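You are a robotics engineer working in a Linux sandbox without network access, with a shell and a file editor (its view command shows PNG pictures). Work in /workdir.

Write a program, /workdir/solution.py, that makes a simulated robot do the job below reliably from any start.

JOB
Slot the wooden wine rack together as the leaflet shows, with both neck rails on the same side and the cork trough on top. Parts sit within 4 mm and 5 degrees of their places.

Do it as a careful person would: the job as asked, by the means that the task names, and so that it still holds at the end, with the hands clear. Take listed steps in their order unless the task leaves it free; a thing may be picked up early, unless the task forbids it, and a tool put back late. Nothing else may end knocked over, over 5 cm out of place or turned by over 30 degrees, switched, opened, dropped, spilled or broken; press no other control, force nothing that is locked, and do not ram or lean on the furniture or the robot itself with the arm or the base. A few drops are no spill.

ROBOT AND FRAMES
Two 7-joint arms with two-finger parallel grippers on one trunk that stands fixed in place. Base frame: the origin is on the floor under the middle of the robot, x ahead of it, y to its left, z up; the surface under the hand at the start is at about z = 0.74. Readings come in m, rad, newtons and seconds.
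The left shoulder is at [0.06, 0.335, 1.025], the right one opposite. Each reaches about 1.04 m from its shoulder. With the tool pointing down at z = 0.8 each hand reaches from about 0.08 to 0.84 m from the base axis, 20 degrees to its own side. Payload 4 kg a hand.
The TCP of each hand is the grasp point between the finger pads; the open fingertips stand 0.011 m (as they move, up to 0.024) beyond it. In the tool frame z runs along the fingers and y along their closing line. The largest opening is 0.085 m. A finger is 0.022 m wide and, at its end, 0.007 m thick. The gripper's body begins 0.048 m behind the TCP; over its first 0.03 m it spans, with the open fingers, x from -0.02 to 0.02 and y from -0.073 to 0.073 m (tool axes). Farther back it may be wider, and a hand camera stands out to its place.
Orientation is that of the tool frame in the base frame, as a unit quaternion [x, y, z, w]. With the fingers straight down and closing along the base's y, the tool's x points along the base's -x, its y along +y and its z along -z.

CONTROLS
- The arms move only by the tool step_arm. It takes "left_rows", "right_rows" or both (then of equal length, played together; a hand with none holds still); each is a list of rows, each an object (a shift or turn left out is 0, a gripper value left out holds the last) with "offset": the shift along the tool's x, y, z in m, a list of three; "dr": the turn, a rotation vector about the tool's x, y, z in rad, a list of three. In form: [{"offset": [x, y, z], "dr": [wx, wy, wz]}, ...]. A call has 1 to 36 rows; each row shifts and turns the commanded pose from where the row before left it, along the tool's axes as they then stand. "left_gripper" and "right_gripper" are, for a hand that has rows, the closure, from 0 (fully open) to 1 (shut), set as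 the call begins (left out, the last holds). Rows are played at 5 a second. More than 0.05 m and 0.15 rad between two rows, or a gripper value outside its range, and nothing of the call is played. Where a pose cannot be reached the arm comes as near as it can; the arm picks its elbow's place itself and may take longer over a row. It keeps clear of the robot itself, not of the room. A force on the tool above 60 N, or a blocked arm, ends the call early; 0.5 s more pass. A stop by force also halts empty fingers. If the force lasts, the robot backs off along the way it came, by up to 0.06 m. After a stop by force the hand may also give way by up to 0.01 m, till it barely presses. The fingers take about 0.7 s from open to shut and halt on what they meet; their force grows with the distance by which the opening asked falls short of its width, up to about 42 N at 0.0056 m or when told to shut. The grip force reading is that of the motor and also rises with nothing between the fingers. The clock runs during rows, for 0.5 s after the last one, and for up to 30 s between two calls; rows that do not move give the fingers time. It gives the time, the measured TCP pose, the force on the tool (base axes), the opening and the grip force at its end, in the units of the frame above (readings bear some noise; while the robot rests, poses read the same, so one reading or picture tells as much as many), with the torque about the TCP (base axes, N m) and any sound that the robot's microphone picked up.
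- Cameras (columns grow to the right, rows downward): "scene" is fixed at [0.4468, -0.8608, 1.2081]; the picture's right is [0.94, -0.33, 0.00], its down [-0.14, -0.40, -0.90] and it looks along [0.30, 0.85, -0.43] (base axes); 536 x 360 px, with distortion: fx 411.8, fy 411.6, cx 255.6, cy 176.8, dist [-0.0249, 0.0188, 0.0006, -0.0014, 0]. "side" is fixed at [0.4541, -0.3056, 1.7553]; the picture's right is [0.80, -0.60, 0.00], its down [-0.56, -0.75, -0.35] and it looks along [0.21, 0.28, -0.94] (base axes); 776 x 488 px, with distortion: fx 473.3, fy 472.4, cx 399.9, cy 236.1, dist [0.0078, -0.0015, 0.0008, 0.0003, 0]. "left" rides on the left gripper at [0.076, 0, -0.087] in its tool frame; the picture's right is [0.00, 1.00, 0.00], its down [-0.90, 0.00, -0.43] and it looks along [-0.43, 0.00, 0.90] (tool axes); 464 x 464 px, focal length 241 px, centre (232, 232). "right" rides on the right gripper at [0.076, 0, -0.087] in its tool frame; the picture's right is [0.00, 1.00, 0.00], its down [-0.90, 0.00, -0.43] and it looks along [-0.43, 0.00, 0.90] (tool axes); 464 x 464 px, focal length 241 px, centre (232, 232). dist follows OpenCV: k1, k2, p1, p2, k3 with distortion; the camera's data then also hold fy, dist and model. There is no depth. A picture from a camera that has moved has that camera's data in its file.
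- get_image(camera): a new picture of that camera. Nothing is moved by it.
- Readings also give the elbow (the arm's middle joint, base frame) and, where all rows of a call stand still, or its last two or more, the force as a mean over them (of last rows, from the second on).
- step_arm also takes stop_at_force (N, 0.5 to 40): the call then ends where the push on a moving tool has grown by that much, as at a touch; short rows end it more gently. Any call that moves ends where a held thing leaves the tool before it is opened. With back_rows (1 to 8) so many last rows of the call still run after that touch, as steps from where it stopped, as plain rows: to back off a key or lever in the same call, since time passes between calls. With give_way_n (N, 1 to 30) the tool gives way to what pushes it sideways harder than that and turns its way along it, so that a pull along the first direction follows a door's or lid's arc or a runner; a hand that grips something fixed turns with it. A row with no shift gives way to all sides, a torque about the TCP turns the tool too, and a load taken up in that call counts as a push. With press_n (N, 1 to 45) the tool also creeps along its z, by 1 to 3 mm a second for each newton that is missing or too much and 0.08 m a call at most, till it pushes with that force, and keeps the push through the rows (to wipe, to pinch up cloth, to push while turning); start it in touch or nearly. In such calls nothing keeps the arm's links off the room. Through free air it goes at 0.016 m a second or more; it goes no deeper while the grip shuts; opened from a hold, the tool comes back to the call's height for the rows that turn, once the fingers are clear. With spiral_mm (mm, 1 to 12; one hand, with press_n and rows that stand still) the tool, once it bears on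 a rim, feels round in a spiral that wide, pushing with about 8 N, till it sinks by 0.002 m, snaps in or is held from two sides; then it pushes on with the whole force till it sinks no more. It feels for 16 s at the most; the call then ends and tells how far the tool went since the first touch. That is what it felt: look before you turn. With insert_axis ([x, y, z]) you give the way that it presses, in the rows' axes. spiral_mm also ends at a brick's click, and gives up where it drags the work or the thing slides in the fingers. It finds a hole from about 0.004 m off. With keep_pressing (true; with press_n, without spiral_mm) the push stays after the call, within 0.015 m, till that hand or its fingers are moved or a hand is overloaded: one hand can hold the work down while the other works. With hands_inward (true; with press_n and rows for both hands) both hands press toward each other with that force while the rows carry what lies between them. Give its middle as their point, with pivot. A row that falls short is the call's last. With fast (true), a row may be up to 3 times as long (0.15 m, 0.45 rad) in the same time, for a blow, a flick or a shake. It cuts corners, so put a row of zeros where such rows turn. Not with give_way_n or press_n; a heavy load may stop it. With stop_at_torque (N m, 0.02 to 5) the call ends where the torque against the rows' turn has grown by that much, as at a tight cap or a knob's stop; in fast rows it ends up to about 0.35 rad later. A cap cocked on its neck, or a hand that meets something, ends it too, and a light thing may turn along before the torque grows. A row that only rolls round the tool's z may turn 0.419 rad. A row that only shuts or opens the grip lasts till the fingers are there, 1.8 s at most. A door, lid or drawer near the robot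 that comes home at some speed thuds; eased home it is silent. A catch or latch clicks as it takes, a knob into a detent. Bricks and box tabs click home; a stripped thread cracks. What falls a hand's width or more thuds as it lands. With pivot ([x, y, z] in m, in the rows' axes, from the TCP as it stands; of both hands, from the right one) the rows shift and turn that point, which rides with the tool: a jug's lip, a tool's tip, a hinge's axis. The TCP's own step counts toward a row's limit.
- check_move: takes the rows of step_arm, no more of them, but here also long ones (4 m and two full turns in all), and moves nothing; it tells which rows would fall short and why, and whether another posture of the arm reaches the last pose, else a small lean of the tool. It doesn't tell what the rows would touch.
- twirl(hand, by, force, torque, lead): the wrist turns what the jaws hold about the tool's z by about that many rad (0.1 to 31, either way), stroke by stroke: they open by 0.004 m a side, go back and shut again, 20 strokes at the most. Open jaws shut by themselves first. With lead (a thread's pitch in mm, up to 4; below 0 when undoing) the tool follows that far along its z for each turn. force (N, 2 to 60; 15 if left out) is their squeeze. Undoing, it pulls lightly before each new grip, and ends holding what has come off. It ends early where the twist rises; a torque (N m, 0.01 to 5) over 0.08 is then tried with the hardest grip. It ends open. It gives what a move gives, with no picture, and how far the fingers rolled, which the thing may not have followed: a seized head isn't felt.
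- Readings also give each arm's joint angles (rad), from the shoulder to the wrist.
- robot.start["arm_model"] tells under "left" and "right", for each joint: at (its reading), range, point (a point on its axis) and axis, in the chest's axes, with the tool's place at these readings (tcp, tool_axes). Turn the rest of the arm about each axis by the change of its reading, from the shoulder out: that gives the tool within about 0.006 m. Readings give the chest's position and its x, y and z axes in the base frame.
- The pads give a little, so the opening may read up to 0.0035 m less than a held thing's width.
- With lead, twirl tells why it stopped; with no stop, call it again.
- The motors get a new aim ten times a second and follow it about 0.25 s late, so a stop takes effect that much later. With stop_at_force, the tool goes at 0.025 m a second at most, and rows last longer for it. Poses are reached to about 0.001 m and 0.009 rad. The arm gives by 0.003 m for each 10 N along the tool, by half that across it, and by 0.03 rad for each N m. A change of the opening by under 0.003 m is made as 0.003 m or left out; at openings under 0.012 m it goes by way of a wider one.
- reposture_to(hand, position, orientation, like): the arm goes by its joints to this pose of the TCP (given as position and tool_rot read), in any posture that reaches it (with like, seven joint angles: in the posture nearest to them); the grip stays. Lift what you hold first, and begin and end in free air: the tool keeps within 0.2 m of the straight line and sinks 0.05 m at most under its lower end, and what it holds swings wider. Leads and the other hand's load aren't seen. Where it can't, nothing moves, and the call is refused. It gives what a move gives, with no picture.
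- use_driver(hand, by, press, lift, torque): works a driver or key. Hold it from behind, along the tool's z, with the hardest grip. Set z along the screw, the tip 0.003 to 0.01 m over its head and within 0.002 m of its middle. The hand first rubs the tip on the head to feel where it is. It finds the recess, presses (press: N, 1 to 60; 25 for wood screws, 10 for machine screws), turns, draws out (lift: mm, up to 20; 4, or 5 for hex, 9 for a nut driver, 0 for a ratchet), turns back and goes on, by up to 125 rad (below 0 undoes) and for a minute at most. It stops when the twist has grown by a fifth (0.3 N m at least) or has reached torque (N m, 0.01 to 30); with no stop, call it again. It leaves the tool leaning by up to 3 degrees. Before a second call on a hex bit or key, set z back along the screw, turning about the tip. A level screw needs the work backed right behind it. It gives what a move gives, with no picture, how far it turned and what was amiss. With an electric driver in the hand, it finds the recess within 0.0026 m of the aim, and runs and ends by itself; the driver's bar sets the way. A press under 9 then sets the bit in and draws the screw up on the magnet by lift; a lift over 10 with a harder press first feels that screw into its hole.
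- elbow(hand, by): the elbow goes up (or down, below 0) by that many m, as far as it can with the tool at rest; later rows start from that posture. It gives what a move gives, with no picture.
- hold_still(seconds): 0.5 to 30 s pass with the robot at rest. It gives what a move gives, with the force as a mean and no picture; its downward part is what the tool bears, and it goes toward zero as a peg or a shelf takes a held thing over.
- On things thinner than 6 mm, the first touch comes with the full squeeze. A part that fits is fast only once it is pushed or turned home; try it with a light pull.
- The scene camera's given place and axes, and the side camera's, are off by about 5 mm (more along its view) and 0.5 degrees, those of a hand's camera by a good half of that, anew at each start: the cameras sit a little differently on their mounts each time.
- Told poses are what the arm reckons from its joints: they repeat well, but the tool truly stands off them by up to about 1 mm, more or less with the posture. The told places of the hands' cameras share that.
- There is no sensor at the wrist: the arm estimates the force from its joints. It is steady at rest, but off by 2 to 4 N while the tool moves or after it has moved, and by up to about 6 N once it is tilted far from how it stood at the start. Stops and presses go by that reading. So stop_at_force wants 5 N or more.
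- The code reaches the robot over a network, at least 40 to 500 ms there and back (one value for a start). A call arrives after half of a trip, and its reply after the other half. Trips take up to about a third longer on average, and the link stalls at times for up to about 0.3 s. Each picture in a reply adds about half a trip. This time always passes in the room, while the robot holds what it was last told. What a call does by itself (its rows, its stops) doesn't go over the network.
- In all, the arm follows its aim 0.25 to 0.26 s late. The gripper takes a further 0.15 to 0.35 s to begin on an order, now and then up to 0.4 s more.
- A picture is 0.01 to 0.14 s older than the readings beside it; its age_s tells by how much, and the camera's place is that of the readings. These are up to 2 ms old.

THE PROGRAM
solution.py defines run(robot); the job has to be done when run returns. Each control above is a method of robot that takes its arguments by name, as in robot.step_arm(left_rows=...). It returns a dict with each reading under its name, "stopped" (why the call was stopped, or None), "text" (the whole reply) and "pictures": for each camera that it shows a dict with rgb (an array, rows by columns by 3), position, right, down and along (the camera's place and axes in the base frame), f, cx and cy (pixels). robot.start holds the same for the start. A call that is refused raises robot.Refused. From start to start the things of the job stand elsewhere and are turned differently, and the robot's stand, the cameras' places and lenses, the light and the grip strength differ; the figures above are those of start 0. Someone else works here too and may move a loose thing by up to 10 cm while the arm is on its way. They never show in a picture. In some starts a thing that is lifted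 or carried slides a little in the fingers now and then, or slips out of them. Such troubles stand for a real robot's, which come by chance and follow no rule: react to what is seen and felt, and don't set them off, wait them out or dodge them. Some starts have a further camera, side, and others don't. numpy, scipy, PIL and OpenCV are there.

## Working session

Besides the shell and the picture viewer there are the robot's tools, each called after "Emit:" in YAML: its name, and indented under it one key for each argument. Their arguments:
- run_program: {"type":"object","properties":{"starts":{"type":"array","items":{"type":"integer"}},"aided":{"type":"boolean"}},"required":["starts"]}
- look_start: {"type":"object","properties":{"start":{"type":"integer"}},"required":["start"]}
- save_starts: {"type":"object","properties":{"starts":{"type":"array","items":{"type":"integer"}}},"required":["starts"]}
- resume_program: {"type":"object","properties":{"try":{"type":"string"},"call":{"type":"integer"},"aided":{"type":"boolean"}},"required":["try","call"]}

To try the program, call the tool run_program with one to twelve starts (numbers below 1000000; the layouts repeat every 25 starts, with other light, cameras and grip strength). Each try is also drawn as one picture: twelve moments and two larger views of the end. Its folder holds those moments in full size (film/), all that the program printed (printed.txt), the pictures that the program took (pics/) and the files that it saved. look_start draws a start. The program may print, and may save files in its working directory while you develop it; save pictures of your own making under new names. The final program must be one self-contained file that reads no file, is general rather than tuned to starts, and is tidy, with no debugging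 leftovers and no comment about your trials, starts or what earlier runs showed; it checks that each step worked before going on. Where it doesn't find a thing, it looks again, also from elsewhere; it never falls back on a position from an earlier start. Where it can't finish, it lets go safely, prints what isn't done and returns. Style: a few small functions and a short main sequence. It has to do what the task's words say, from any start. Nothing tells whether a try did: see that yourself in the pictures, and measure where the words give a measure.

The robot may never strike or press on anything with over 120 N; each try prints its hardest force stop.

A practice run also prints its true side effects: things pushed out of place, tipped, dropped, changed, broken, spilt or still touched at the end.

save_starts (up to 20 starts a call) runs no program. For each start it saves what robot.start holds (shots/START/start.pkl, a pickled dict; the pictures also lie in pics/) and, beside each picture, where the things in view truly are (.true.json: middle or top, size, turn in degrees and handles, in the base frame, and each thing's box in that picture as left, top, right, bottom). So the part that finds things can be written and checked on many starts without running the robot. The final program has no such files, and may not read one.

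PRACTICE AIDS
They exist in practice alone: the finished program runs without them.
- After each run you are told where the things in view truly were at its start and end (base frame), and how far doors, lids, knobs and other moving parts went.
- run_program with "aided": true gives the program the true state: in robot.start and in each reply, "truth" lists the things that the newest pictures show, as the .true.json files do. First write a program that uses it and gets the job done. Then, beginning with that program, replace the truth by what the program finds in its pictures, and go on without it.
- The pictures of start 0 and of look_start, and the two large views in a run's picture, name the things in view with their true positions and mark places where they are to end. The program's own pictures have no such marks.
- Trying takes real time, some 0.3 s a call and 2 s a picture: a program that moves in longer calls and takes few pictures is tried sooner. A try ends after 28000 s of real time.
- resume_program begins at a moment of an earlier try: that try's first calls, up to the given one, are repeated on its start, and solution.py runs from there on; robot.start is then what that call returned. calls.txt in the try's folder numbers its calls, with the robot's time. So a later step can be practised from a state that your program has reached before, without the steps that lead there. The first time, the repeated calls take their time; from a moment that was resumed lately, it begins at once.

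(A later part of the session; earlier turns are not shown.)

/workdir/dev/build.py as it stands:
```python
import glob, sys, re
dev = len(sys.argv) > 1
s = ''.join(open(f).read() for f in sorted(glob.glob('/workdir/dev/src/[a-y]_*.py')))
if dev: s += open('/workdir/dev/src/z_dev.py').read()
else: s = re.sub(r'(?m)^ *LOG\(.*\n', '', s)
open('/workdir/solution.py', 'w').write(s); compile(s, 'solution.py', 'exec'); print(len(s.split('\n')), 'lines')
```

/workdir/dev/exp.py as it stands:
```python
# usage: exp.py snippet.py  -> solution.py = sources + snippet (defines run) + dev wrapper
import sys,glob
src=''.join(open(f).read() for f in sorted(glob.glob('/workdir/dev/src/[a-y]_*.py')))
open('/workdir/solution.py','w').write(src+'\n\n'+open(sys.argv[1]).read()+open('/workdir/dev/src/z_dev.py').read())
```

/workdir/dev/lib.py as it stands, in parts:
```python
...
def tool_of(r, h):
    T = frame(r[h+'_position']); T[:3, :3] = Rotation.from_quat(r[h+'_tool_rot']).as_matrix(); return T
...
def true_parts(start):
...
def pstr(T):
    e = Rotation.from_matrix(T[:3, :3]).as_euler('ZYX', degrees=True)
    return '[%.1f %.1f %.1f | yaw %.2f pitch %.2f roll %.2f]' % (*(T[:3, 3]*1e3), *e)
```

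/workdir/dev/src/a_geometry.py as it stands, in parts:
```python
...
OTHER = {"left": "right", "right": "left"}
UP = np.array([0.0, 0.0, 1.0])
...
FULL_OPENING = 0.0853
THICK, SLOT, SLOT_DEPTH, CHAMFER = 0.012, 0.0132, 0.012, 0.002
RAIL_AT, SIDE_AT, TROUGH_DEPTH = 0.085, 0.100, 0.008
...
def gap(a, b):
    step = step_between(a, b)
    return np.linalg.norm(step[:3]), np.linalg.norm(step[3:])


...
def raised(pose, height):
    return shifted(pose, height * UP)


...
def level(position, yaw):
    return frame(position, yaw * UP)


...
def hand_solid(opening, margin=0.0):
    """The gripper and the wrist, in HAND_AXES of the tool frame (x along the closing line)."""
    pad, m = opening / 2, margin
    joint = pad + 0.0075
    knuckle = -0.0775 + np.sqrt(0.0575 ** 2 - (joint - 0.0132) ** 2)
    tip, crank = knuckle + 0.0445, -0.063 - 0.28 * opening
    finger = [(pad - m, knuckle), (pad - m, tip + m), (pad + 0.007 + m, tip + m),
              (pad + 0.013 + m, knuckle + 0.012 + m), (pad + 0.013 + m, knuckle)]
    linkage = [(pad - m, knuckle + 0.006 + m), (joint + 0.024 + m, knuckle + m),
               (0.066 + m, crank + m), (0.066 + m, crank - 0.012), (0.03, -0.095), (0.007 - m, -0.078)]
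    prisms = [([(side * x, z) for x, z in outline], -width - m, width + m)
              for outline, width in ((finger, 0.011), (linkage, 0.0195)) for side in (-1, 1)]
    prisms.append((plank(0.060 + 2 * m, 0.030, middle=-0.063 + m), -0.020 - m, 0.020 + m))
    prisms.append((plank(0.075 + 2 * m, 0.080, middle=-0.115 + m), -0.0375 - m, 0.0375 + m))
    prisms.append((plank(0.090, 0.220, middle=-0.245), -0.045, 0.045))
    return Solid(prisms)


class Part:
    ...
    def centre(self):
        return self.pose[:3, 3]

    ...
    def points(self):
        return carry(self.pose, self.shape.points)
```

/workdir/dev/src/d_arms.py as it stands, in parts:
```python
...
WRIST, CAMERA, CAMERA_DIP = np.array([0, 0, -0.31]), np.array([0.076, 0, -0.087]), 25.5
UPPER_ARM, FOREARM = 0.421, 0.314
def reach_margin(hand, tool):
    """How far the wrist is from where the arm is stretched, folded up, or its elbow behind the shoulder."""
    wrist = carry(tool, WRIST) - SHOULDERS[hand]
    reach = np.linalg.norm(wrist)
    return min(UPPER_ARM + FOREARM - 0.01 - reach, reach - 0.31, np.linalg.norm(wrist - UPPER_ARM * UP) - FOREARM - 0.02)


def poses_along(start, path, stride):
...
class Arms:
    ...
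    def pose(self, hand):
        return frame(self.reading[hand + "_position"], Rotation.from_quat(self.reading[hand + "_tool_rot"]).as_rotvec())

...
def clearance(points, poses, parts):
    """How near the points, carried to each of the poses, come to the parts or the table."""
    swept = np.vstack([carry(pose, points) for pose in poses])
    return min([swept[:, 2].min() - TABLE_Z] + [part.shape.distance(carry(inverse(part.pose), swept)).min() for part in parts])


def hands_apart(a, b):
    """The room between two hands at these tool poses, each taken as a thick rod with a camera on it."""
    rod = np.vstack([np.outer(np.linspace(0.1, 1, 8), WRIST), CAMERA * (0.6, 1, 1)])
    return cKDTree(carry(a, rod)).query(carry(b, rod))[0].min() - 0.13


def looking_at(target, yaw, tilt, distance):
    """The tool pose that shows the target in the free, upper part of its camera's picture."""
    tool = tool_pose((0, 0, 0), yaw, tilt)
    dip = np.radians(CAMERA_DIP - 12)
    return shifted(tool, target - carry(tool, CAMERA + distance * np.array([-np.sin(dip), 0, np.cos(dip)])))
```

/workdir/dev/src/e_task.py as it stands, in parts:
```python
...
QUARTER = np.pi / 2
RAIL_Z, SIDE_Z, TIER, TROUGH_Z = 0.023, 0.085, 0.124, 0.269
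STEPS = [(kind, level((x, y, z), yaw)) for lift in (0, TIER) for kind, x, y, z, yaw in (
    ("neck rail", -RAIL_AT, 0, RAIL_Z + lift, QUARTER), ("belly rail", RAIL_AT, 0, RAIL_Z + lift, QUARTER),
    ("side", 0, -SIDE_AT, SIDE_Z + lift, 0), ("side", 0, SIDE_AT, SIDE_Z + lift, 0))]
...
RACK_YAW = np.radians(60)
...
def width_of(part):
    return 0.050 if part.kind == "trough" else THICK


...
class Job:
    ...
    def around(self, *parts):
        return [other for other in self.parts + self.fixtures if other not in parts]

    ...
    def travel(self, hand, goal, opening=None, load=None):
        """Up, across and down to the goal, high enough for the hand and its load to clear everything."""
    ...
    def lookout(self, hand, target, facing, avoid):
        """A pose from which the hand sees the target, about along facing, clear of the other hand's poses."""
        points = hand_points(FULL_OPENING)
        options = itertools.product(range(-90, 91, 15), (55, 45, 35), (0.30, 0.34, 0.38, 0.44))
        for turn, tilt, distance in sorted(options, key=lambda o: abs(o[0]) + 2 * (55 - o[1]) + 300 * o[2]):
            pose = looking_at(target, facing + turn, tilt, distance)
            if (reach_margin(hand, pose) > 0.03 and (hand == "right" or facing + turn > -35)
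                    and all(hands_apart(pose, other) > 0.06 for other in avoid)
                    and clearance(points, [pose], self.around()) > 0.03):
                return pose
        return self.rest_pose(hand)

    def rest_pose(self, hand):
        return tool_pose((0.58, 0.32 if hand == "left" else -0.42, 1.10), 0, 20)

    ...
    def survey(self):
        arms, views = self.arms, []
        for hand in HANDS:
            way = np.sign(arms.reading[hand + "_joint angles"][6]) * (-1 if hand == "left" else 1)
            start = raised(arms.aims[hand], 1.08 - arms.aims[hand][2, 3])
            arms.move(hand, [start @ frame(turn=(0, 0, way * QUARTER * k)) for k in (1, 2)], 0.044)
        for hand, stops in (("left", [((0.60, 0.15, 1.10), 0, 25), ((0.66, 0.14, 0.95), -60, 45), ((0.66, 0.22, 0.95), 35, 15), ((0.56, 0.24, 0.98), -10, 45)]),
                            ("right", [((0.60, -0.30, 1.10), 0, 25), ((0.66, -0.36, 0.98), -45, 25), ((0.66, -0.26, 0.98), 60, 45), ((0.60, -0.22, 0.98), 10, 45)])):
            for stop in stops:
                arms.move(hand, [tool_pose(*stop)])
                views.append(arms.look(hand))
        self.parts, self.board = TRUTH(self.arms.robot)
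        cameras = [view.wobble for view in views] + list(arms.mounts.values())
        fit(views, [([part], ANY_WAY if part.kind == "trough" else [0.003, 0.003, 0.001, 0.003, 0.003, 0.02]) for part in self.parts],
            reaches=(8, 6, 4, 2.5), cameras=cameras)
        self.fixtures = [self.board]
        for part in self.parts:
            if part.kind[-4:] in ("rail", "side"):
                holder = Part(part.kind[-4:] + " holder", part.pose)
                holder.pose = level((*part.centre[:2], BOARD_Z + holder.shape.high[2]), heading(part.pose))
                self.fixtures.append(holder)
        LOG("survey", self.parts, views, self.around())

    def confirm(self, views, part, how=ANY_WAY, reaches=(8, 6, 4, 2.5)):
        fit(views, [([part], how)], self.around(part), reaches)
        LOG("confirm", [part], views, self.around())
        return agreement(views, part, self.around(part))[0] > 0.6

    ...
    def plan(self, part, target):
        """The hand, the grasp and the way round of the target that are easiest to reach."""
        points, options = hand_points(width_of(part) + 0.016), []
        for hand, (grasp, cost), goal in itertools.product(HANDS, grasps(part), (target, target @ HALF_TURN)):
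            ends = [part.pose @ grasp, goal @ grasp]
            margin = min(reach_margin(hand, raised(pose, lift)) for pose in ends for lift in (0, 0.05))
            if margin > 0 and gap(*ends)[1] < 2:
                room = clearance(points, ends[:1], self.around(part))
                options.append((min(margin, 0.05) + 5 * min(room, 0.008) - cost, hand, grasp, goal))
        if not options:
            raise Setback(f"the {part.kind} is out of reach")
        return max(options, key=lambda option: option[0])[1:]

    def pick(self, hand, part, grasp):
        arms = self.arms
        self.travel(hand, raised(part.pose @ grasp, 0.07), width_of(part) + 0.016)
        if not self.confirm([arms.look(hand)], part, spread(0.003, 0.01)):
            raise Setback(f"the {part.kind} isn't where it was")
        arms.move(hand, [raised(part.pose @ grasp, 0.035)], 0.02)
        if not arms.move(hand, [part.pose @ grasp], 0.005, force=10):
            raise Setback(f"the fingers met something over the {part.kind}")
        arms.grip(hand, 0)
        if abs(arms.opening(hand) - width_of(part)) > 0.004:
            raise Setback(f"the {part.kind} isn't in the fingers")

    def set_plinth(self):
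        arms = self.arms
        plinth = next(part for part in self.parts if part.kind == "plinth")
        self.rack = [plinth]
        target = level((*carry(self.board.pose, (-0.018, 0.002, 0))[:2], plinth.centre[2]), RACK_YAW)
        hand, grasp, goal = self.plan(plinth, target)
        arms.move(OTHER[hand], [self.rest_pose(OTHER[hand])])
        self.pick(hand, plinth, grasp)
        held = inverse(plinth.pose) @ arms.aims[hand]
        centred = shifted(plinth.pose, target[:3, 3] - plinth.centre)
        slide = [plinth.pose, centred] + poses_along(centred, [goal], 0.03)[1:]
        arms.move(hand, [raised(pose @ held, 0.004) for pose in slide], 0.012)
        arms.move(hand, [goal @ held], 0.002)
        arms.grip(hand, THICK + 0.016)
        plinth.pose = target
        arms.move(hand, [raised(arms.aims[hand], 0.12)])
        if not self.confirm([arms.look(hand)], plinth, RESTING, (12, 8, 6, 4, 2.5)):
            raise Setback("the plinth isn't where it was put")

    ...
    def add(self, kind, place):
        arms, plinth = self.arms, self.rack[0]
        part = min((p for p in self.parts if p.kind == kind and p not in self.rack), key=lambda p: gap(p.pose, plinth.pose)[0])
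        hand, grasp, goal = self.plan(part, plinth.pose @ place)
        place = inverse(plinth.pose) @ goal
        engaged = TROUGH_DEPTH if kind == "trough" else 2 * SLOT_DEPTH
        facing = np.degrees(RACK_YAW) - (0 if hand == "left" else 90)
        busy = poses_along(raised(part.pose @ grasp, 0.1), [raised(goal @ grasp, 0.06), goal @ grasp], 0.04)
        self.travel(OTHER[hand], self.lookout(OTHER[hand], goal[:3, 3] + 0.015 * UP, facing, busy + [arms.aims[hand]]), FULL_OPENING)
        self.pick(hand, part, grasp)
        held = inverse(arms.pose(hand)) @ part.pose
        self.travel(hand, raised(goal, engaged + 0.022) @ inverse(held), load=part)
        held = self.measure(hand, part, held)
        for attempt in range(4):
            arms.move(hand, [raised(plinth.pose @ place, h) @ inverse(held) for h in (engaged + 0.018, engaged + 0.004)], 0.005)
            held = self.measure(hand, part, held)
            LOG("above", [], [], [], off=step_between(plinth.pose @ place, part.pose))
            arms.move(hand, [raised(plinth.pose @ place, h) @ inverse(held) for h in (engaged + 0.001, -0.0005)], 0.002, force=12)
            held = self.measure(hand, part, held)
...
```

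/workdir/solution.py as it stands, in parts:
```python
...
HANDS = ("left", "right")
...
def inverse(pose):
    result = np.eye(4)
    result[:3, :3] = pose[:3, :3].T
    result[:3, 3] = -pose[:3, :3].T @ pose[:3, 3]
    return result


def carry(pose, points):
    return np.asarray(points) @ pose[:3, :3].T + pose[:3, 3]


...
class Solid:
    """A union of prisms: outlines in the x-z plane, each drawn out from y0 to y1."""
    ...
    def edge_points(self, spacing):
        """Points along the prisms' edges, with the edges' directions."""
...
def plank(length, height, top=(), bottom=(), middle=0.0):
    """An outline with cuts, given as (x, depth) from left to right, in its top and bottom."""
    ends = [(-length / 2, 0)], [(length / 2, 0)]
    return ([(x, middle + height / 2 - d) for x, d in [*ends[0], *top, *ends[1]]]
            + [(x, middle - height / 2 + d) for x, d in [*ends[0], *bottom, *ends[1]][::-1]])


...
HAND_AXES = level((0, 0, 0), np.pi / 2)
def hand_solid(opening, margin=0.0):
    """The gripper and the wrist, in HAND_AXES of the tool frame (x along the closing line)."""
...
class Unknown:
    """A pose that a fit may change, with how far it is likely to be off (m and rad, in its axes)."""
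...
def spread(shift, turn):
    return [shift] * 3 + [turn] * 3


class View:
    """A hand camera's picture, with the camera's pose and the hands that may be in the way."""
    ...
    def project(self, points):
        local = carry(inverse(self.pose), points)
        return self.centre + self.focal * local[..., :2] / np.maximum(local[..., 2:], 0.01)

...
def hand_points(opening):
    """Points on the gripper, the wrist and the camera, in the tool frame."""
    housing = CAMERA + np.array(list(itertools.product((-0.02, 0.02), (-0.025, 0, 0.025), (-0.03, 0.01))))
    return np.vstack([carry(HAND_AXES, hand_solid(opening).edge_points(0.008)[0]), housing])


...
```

View /tmp/a.png

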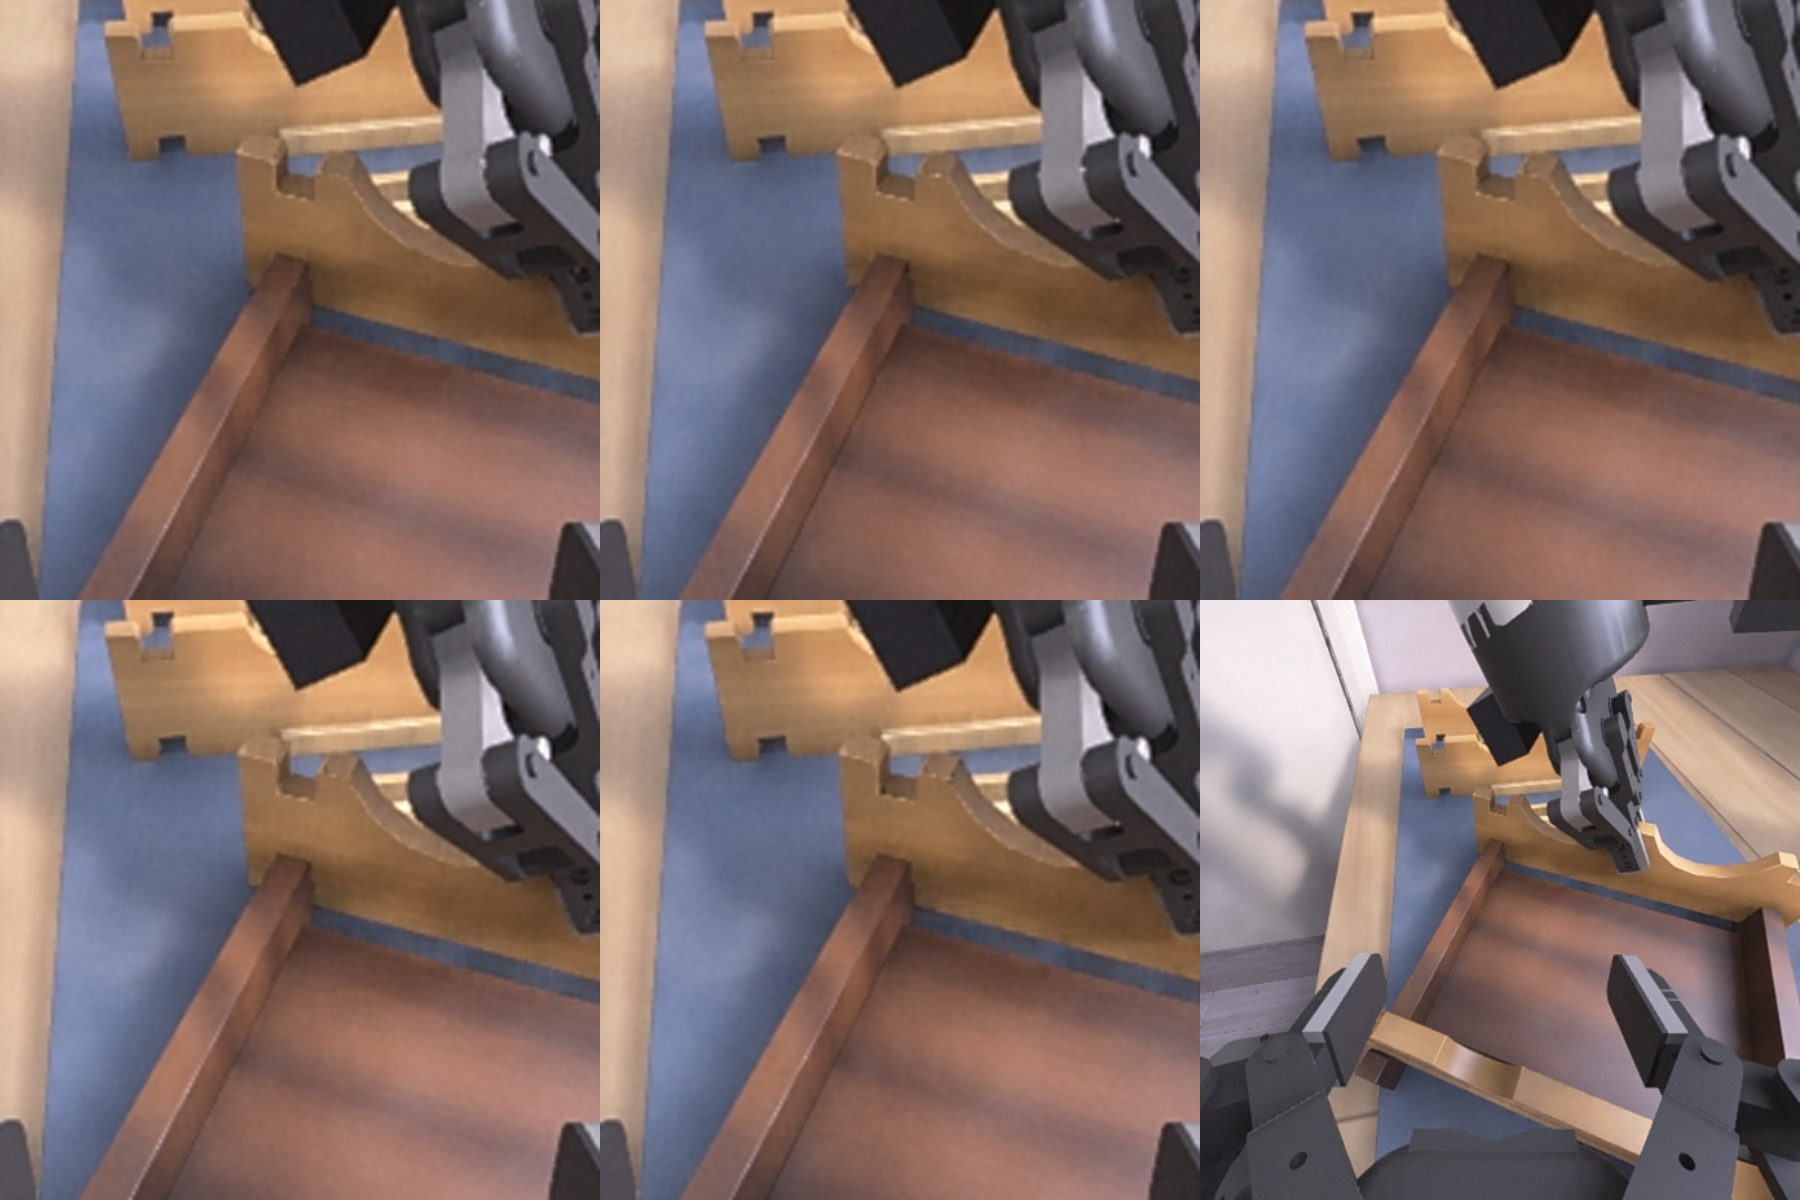

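```bash
cd /workdir
cat >> dev/lib.py <<'E'
def load_run(name):
    """start dict and calls of a run, with the pictures' rgb put back"""
    d = glob.glob(f'/workdir/runs/{name}*')[0]
    start, calls = pickle.load(open(d+'/calls.pkl', 'rb'))
    files = [f for f in sorted(glob.glob(d+'/pics/*.png')) if not os.path.basename(f).startswith('000_')]
    shots = [(c, p) for n, kw, r in calls for c, p in r.get('pictures', {}).items()]
    files = files[len(files)-len(shots):]
    for f, (c, p) in zip(files, shots):
        assert f.endswith(c+'.png'), (f, c)
        p['rgb'] = cv2.imread(f)[:, :, ::-1].copy(); p['file'] = f
    return start, calls
def run_views(name):
    start, calls = load_run(name); s = start; out = {}
    mounts = {h: Unknown(np.eye(4), spread(0.003, 0.006)) for h in HANDS}
    for i, (n, kw, r) in enumerate(calls):
        if 'left_position' in r: s = r
        for h, p in r.get('pictures', {}).items():
            if h in HANDS:
                v = View(p, mounts[h], [(hand_solid(s[k+'_opening'], 0.003), tool_of(s, k) @ HAND_AXES) for k in HANDS])
                v.rgb, v.hand, v.reading = p['rgb'], h, s; out[i+1] = v
    return out, mounts
E
python3 - <<'E'
exec(open('/workdir/dev/lib.py').read())
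V,m=run_views('008'); v=V[2]
T=tool_of(v.reading,'left')
s=4
im=cv2.resize(v.rgb[:260,130:400,::-1],None,fx=s,fy=s,interpolation=cv2.INTER_CUBIC)
im=(255*(im/255)**0.6).astype('u1')
def dot(P,c):
    for q in v.project(carry(T,P)): cv2.circle(im,tuple(np.round((q-(130,0)+.5)*s-.5).astype(int).tolist()),2,c,-1)
dot(hand_points(0.012),(0,255,0))
box=Solid([(plank(0.03,0.03,middle=-0.1),-0.015,0.015)])
dot(box.edge_points(0.003)[0]+(-0.05,0,0),(0,0,255))
cv2.imwrite('/tmp/a.png',im)
# rays of pixels hitting the y=+-0.015 planes of the tool
for px in [(132+300/3,100+85/3),(132+365/3,100+55/3),(132+255/3,100+10/3)]:
    d=(inverse(T)@v.pose)[:3,:3]@np.r_[(np.array(px)-v.centre)/v.focal,1]; o=(inverse(T)@v.pose)[:3,3]
    print([np.round((o+d*(y-o[1])/d[1])*1e3,1) for y in (0.015,-0.015)], o)
E
```

```text
[array([-52.4,  15. , -84.1]), array([-71.6, -15. , -74.1])] [ 0.06  0.19 -0.14]
[array([-31.4,  15. , -84.4]), array([-46.9, -15. , -74.5])] [ 0.06  0.19 -0.14]
[array([ -53.1,   15. , -105.8]), array([-72.4, -15. , -99.6])] [ 0.06  0.19 -0.14]
```

View /tmp/a.png

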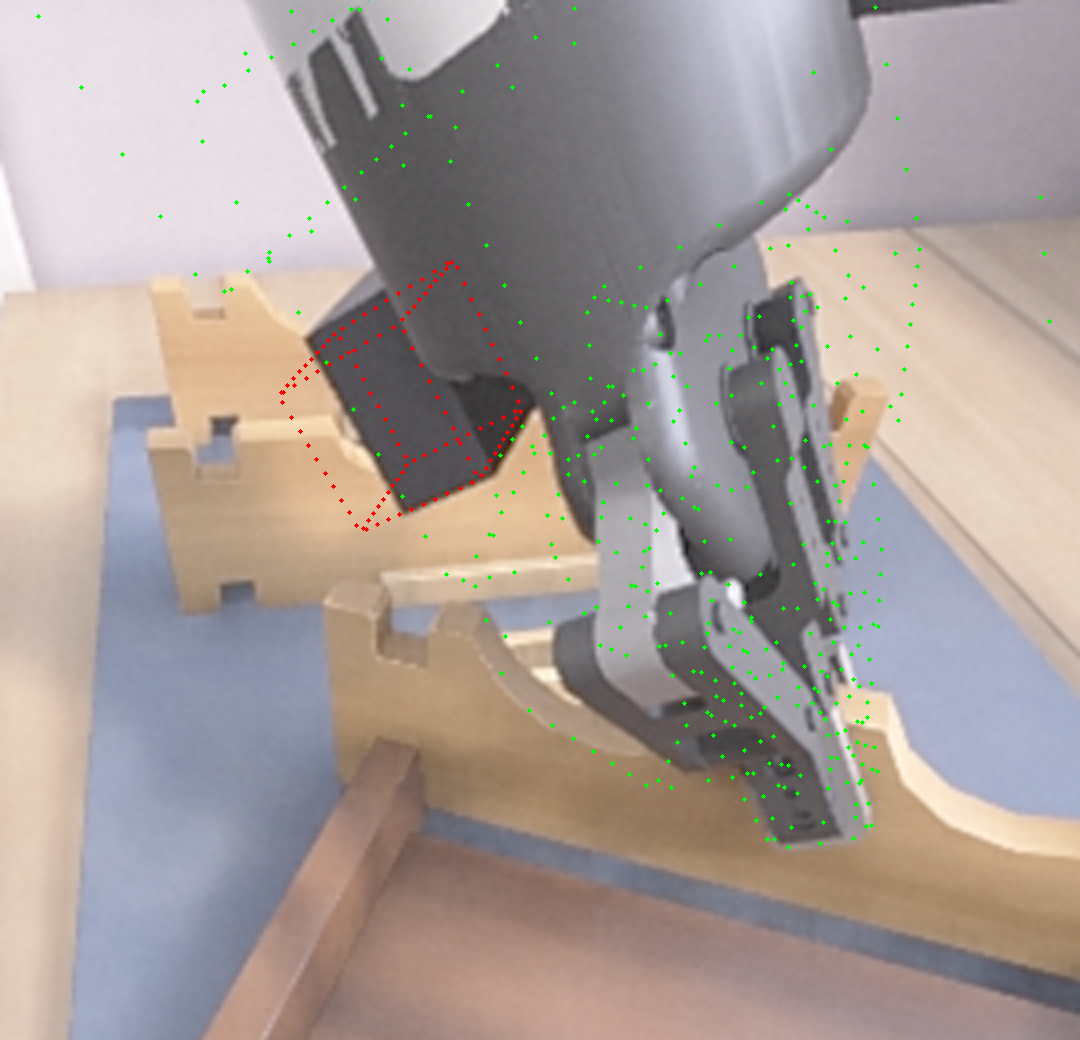

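```bash
cd /workdir; python3 - <<'E'
import re
p='dev/src/a_geometry.py'; s=open(p).read()
s=s.replace("""    prisms.append((plank(0.090, 0.220, middle=-0.245), -0.045, 0.045))
""","""    prisms.append((plank(0.030 + 2 * m, 0.033 + 2 * m, middle=-0.100), 0.03, 0.054 + m))
    prisms.append((plank(0.090, 0.220, middle=-0.245), -0.045, 0.045))
""")
open(p,'w').write(s)
p='dev/src/e_task.py'; s=open(p).read()
s=s.replace('''("neck rail", -RAIL_AT, 0, RAIL_Z + lift, QUARTER), ("belly rail", RAIL_AT, 0, RAIL_Z + lift, QUARTER)''','''("neck rail", RAIL_AT, 0, RAIL_Z + lift, QUARTER), ("belly rail", -RAIL_AT, 0, RAIL_Z + lift, QUARTER)''')
open(p,'w').write(s)
E
cat >> dev/lib.py <<'E'
def true_board(start):
    for f in glob.glob(f'/workdir/shots/{start%25}/pics/*.true.json'):
        for t in json.load(open(f))['things']:
            if t['name'] == 'blue work board': return Part('board', level((*t['centre'][:2], 0.7445), np.radians(t['yaw']+90)))
E
cat > /tmp/dry.py <<'E'
exec(open('/workdir/dev/lib.py').read())
class R: pass
for st in map(int, sys.argv[1:]):
    r=R(); r.start=pickle.load(open(f'/workdir/shots/{st}/start.pkl','rb'))
    job=Job(r); job.parts=true_parts(st); job.board=true_board(st); job.fixtures=[job.board]
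    pl=next(p for p in job.parts if p.kind=='plinth'); job.rack=[pl]
    print(st,'board',pstr(job.board.pose), len(job.parts))
    pl.pose=level((*carry(job.board.pose, (-0.018, 0.002, 0))[:2], pl.centre[2]), RACK_YAW)
    for kind,place in STEPS:
        part=min((p for p in job.parts if p.kind == kind and p not in job.rack), key=lambda p: gap(p.pose, pl.pose)[0])
        hand,grasp,goal=job.plan(part,pl.pose@place)
        facing = np.degrees(RACK_YAW) - (0 if hand == "left" else 90)
        busy = poses_along(raised(part.pose @ grasp, 0.1), [raised(goal @ grasp, 0.06), goal @ grasp], 0.04)
        lo=job.lookout(OTHER[hand], goal[:3, 3] + 0.015 * UP, facing, busy)
        print('  %-10s %-5s'%(kind,hand), pstr(goal@grasp)[:46], 'm%.3f'%reach_margin(hand,goal@grasp),'| look',pstr(lo)[:46], 'd%.2f'%np.linalg.norm(carry(lo,CAMERA)-goal[:3,3]), np.round(carry(lo,WRIST),2))
        part.pose=goal; job.rack.append(part)
E
python3 /tmp/dry.py 0 7 13
```

```text
0 board [698.0 -30.0 744.5 | yaw -2.00 pitch 0.00 roll 0.00] 10
  neck rail  left  [718.3 48.7 811.0 | yaw -30.00 pitch -30.00 ro m0.158 | look [637.0 -101.9 916.5 | yaw 60.00 pitch -55.00 r d0.31 [ 0.51 -0.32  1.09]
  belly rail left  [633.3 -98.5 809.0 | yaw -30.00 pitch -30.00 r m0.157 | look [552.0 -249.2 916.5 | yaw 60.00 pitch -55.00 r d0.31 [ 0.43 -0.47  1.09]
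  side       right [764.2 -81.7 893.0 | yaw 60.00 pitch -30.00 ro m0.073 | look [618.5 8.2 978.5 | yaw -30.00 pitch -55.00 rol d0.31 [0.4  0.14 1.16]
  side       right [591.0 18.3 893.0 | yaw 60.00 pitch -30.00 rol m0.203 | look [395.9 22.6 1008.5 | yaw 0.00 pitch -55.00 rol d0.35 [0.14 0.02 1.19]
  neck rail  left  [718.3 48.7 935.0 | yaw -30.00 pitch -40.00 ro m0.184 | look [637.0 -101.9 1040.5 | yaw 60.00 pitch -55.00  d0.31 [ 0.51 -0.32  1.22]
  belly rail left  [633.3 -98.5 933.0 | yaw -30.00 pitch -40.00 r m0.184 | look [552.0 -249.2 1040.5 | yaw 60.00 pitch -55.00  d0.31 [ 0.43 -0.47  1.22]
  side       right [764.2 -81.7 1017.0 | yaw 60.00 pitch -40.00 r m0.073 | look [618.5 8.2 1102.5 | yaw -30.00 pitch -55.00 ro d0.31 [0.4  0.14 1.28]
  side       right [591.0 18.3 1017.0 | yaw 60.00 pitch -40.00 ro m0.171 | look [338.6 -45.7 1207.4 | yaw 15.00 pitch -55.00 r d0.45 [ 0.09 -0.11  1.39]
  trough     right [675.8 -24.9 1050.0 | yaw -30.00 pitch -45.00  m0.079 | look [580.0 320.0 1100.0 | yaw 0.00 pitch -20.00 ro d0.39 [0.47 0.32 1.39]
7 board [688.0 -145.0 744.5 | yaw 0.00 pitch 0.00 roll 0.00] 10
  neck rail  left  [708.2 -66.9 811.0 | yaw -30.00 pitch -30.00 r m0.115 | look [626.9 -217.6 916.5 | yaw 60.00 pitch -55.00 r d0.31 [ 0.5  -0.44  1.09]
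  belly rail left  [623.2 -214.1 809.0 | yaw -30.00 pitch -30.00  m0.085 | look [541.9 -364.8 916.5 | yaw 60.00 pitch -55.00 r d0.31 [ 0.41 -0.58  1.09]
  side       right [754.1 -197.3 893.0 | yaw 60.00 pitch -30.00 r m0.093 | look [608.4 -107.4 978.5 | yaw -30.00 pitch -55.00  d0.31 [0.39 0.02 1.16]
  side       right [580.9 -97.3 893.0 | yaw 60.00 pitch -30.00 ro m0.165 | look [418.1 -48.7 978.5 | yaw -15.00 pitch -55.00 r d0.31 [0.17 0.02 1.16]
  neck rail  left  [708.2 -66.9 935.0 | yaw -30.00 pitch -40.00 r m0.143 | look [626.9 -217.6 1040.5 | yaw 60.00 pitch -55.00  d0.31 [ 0.5  -0.44  1.22]
  belly rail left  [623.2 -214.1 933.0 | yaw -30.00 pitch -40.00  m0.112 | look [541.9 -364.8 1040.5 | yaw 60.00 pitch -55.00  d0.31 [ 0.41 -0.58  1.22]
  side       right [754.1 -197.3 1017.0 | yaw 60.00 pitch -40.00  m0.087 | look [608.4 -107.4 1102.5 | yaw -30.00 pitch -55.00 d0.31 [0.39 0.02 1.28]
  side       right [580.9 -97.3 1017.0 | yaw 60.00 pitch -40.00 r m0.133 | look [418.1 -48.7 1102.5 | yaw -15.00 pitch -55.00  d0.31 [0.17 0.02 1.28]
  trough     right [665.7 -140.5 1050.0 | yaw -30.00 pitch -40.00 m0.139 | look [580.0 320.0 1100.0 | yaw 0.00 pitch -20.00 ro d0.50 [0.47 0.32 1.39]Traceback (most recent call last):
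  File "/tmp/dry.py", line 7, in <module>
    print(st,'board',pstr(job.board.pose), len(job.parts))
                          ^^^^^^^^^^^^^^
AttributeError: 'NoneType' object has no attribute 'pose'
```

```bash
cd /workdir; python3 - <<'E'
p='dev/src/d_arms.py'; s=open(p).read()
s=s.replace("dip = np.radians(CAMERA_DIP - 12)","dip = np.radians(CAMERA_DIP - 20)")
s=s.replace("return min(UPPER_ARM + FOREARM - 0.01 - reach, reach - 0.31, np.linalg.norm(wrist - UPPER_ARM * UP) - FOREARM - 0.02)",
"return min(UPPER_ARM + FOREARM - 0.01 - reach, reach - 0.31, wrist[0] - 0.12,\n               np.linalg.norm(wrist - UPPER_ARM * UP) - FOREARM - 0.02)")
open(p,'w').write(s)
p='dev/src/e_task.py'; s=open(p).read()
a=s.index("        options = itertools.product(range(-90, 91, 15)"); b=s.index("            pose = looking_at(target")
s=s[:a]+"""        options = itertools.product(range(-60, 61, 10), (50, 44, 38, 32), (0.28, 0.32, 0.36, 0.42))
        for turn, tilt, distance in sorted(options, key=lambda o: -np.cos(np.radians(o[0])) * (o[1] - 5) / o[2]):
"""+s[b:]
s=s.replace("if (reach_margin(hand, pose) > 0.03 and","if (reach_margin(hand, pose) > 0.02 and")
s=s.replace("all(hands_apart(pose, other) > 0.06 for","all(hands_apart(pose, other) > 0.04 for")
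s=s.replace('((0.66, 0.14, 0.95), -60, 45)','((0.68, 0.10, 0.95), -35, 45)')
s=s.replace("""        self.travel(OTHER[hand], self.lookout(OTHER[hand], goal[:3, 3] + 0.015 * UP, facing, busy + [arms.aims[hand]]), FULL_OPENING)
        self.pick(hand, part, grasp)
""","""        if min(hands_apart(arms.aims[OTHER[hand]], pose) for pose in poses_along(arms.aims[hand], busy[:1], 0.04)) < 0.02:
            self.travel(OTHER[hand], self.rest_pose(OTHER[hand]))
        self.travel(hand, raised(part.pose @ grasp, 0.07), width_of(part) + 0.016)
        self.travel(OTHER[hand], self.lookout(OTHER[hand], goal[:3, 3] + 0.015 * UP, facing, busy), FULL_OPENING)
        self.pick(hand, part, grasp)
""")
s=s.replace("""        self.travel(hand, raised(part.pose @ grasp, 0.07), width_of(part) + 0.016)
        if not self.confirm([arms.look""","""        if not self.confirm([arms.look""")
s=s.replace("""        self.pick(hand, plinth, grasp)
""","""        self.travel(hand, raised(plinth.pose @ grasp, 0.07), THICK + 0.016)
        self.pick(hand, plinth, grasp)
""")
s=s.replace("""                room = clearance(points, ends[:1], self.around(part))
""","""                room = min(clearance(points, ends[:1], self.around(part)), clearance(body, ends[:1], [part]))
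""")
s=s.replace("""        points, options = hand_points(width_of(part) + 0.016), []
""","""        points, options = hand_points(width_of(part) + 0.016), []
        body = points[points[:, 2] < -0.04]
""")
open(p,'w').write(s)
E
sed -i "s/def true_board(start):/def true_board(start):\n    r = min([p for p in true_parts(start) if p.kind == 'neck rail'], key=lambda p: p.centre[1])\n    return Part('board', level((*carry(r.pose, (0.01, -0.175, 0))[:2], 0.7445), heading(r.pose)))/" dev/lib.py
python3 /tmp/dry.py 0 7 | cut -c1-170; python3 /tmp/dry.py $(seq 1 24) 2>&1 | grep -c "580.0 320.0\|580.0 -420"
```

```text
0 board [696.9 -30.2 744.5 | yaw -2.00 pitch 0.00 roll 0.00] 10
  neck rail  left  [717.1 48.5 811.0 | yaw -30.00 pitch -30.00 ro m0.159 | look [632.2 -108.6 889.6 | yaw 60.00 pitch -50.00 r d0.29 [ 0.51 -0.31  1.09]
  belly rail left  [632.1 -98.7 809.0 | yaw -30.00 pitch -30.00 r m0.158 | look [533.2 -280.1 918.1 | yaw 60.00 pitch -50.00 r d0.33 [ 0.41 -0.49  1.12]
  side       right [763.1 -81.9 893.0 | yaw 60.00 pitch -30.00 ro m0.074 | look [611.0 11.6 951.6 | yaw -30.00 pitch -50.00 ro d0.29 [0.41 0.13 1.15]
  side       right [589.9 18.1 893.0 | yaw 60.00 pitch -30.00 rol m0.204 | look [426.4 51.7 969.8 | yaw -10.00 pitch -44.00 ro d0.29 [0.21 0.09 1.19]
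  neck rail  left  [717.1 48.5 935.0 | yaw -30.00 pitch -40.00 ro m0.185 | look [632.2 -108.6 1013.6 | yaw 60.00 pitch -50.00  d0.29 [ 0.51 -0.31  1.21]
  belly rail left  [632.1 -98.7 933.0 | yaw -30.00 pitch -40.00 r m0.184 | look [547.2 -255.8 1013.6 | yaw 60.00 pitch -50.00  d0.29 [ 0.43 -0.46  1.21]
  side       right [763.1 -81.9 1017.0 | yaw 60.00 pitch -40.00 r m0.074 | look [611.0 11.6 1075.6 | yaw -30.00 pitch -50.00 r d0.29 [0.41 0.13 1.27]
  side       right [589.9 18.1 1017.0 | yaw 60.00 pitch -35.00 ro m0.181 | look [414.1 22.4 1144.5 | yaw 0.00 pitch -38.00 rol d0.33 [0.22 0.02 1.39]
  trough     right [674.6 -25.1 1050.0 | yaw -30.00 pitch -45.00  m0.080 | look [580.0 320.0 1100.0 | yaw 0.00 pitch -20.00 ro d0.39 [0.47 0.32 1.39]
7 board [688.0 -145.0 744.5 | yaw 0.00 pitch 0.00 roll 0.00] 10
  neck rail  left  [708.2 -66.9 811.0 | yaw -30.00 pitch -30.00 r m0.115 | look [623.3 -223.9 889.6 | yaw 60.00 pitch -50.00 r d0.29 [ 0.5  -0.43  1.09]
  belly rail left  [623.2 -214.1 809.0 | yaw -30.00 pitch -30.00  m0.085 | look [524.3 -395.4 918.1 | yaw 60.00 pitch -50.00 r d0.33 [ 0.41 -0.6   1.12]
  side       right [754.1 -197.3 893.0 | yaw 60.00 pitch -30.00 r m0.093 | look [602.1 -103.8 951.6 | yaw -30.00 pitch -50.00  d0.29 [0.4  0.01 1.15]
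  side       right [580.9 -97.3 893.0 | yaw 60.00 pitch -30.00 ro m0.165 | look [437.4 -8.7 969.8 | yaw -30.00 pitch -44.00 ro d0.29 [0.25 0.1  1.19]
  neck rail  left  [708.2 -66.9 935.0 | yaw -30.00 pitch -40.00 r m0.143 | look [623.3 -223.9 1013.6 | yaw 60.00 pitch -50.00  d0.29 [ 0.5  -0.43  1.21]
  belly rail left  [623.2 -214.1 933.0 | yaw -30.00 pitch -40.00  m0.112 | look [538.3 -371.2 1013.6 | yaw 60.00 pitch -50.00  d0.29 [ 0.42 -0.58  1.21]
  side       right [754.1 -197.3 1017.0 | yaw 60.00 pitch -40.00  m0.087 | look [602.1 -103.8 1075.6 | yaw -30.00 pitch -50.00 d0.29 [0.4  0.01 1.27]
  side       right [580.9 -97.3 1017.0 | yaw 60.00 pitch -35.00 r m0.140 | look [425.0 -35.4 1093.8 | yaw -20.00 pitch -44.00  d0.29 [0.22 0.04 1.32]
  trough     right [665.7 -140.5 1050.0 | yaw -30.00 pitch -40.00 m0.139 | look [580.0 320.0 1100.0 | yaw 0.00 pitch -20.00 ro d0.50 [0.47 0.32 1.39]
28
```

```bash
cd /workdir; python3 dev/build.py dev
```

```text
826 lines
```

Emit:
run_program:
  starts: [0,7,13]
  aided: true

```text
start 0: the simulator could not run this start; take another

start 7: the program ran to its end; ended at 277 s after 177 calls; force stops 0; side effects: none; picture: runs/009_start7/film.png
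truly, at the start (base frame, m): rack plinth middle [0.708, -0.145, 0.766], turned -90.0 degrees; neck rail middle [0.678, 0.03, 0.779], turned 0.0 degrees; belly rail middle [0.678, 0.15, 0.779], turned 0.0 degrees; rack side middle [0.679, -0.315, 0.805], turned 0.0 degrees; rack side middle [0.679, -0.363, 0.805], turned 0.0 degrees; neck rail middle [0.678, 0.09, 0.779], turned 0.0 degrees; belly rail middle [0.678, 0.21, 0.779], turned 0.0 degrees; rack side middle [0.679, -0.411, 0.805], turned 0.0 degrees; rack side middle [0.679, -0.459, 0.805], turned 0.0 degrees; cork trough middle [0.679, -0.516, 0.761], turned 0.0 degrees; blue work board middle [0.688, -0.145, 0.752], turned -90.0 degrees; door lever middle [0.339, 0.522, 1.021], turned to -0.0 degrees (shut 0.0, open 40.0)
truly, at the end (base frame, m): rack plinth middle [0.671, -0.144, 0.766], turned -30.0 degrees; neck rail middle [0.713, -0.07, 0.789], turned -30.0 degrees; belly rail middle [0.628, -0.217, 0.789], turned -30.0 degrees; rack side middle [0.757, -0.193, 0.851], turned 60.0 degrees; rack side middle [0.584, -0.094, 0.851], turned 60.0 degrees; neck rail middle [0.713, -0.07, 0.913], turned -30.0 degrees; belly rail middle [0.627, -0.217, 0.913], turned -30.0 degrees; rack side middle [0.757, -0.193, 0.975], turned 60.0 degrees; rack side middle [0.679, -0.459, 0.805], turned 0.0 degrees; cork trough middle [0.679, -0.516, 0.761], turned 0.0 degrees; blue work board middle [0.688, -0.145, 0.752], turned -90.0 degrees
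truly, parts that move: door lever turns from 0 (shut) to 40 (open) degrees: -0 at the start, -0 to -0 on the way, -0 at the end
Not done: the side isn't where it was
real 445 cpu 15

start 13: the program ran to its end; ended at 157 s after 99 calls; force stops 0; side effects: none; picture: runs/009_start13/film.png
truly, at the start (base frame, m): rack plinth middle [0.791, -0.037, 0.766], turned 6.0 degrees; neck rail middle [0.728, 0.106, 0.779], turned 0.0 degrees; belly rail middle [0.728, 0.226, 0.779], turned 0.0 degrees; rack side middle [0.728, -0.239, 0.805], turned 0.0 degrees; rack side middle [0.728, -0.287, 0.805], turned 0.0 degrees; neck rail middle [0.728, 0.166, 0.779], turned 0.0 degrees; belly rail middle [0.727, 0.286, 0.779], turned 0.0 degrees; rack side middle [0.728, -0.335, 0.805], turned 0.0 degrees; rack side middle [0.728, -0.383, 0.805], turned 0.0 degrees; cork trough middle [0.773, -0.464, 0.761], turned -175.0 degrees; door lever middle [0.389, 0.572, 1.021], turned to -0.0 degrees (shut 0.0, open 40.0)
truly, at the end (base frame, m): rack plinth middle [0.721, -0.065, 0.766], turned -30.0 degrees; neck rail middle [0.764, 0.01, 0.789], turned -30.0 degrees; belly rail middle [0.679, -0.138, 0.789], turned -30.0 degrees; rack side middle [0.807, -0.112, 0.852], turned 60.0 degrees; rack side middle [0.73, -0.251, 0.801], turned 0.0 degrees; neck rail middle [0.728, 0.166, 0.779], turned 0.0 degrees; belly rail middle [0.727, 0.286, 0.779], turned 0.0 degrees; rack side middle [0.728, -0.335, 0.805], turned 0.0 degrees; rack side middle [0.728, -0.383, 0.805], turned 0.0 degrees; cork trough middle [0.773, -0.464, 0.761], turned -175.0 degrees; blue work board middle [0.738, -0.069, 0.752], turned -90.0 degrees; wine rack leaflet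 middle [1.038, -0.093, 0.873], turned -91.0 degrees
truly, parts that move: door lever turns from 0 (shut) to 40 (open) degrees: -0 at the start, -0 to -0 on the way, -0 at the end
Not done: the right hand didn't get there: stopped in row 5 (right hand): the held thing left the tool; the commanded pose is now the measured one
real 237 cpu 7
```

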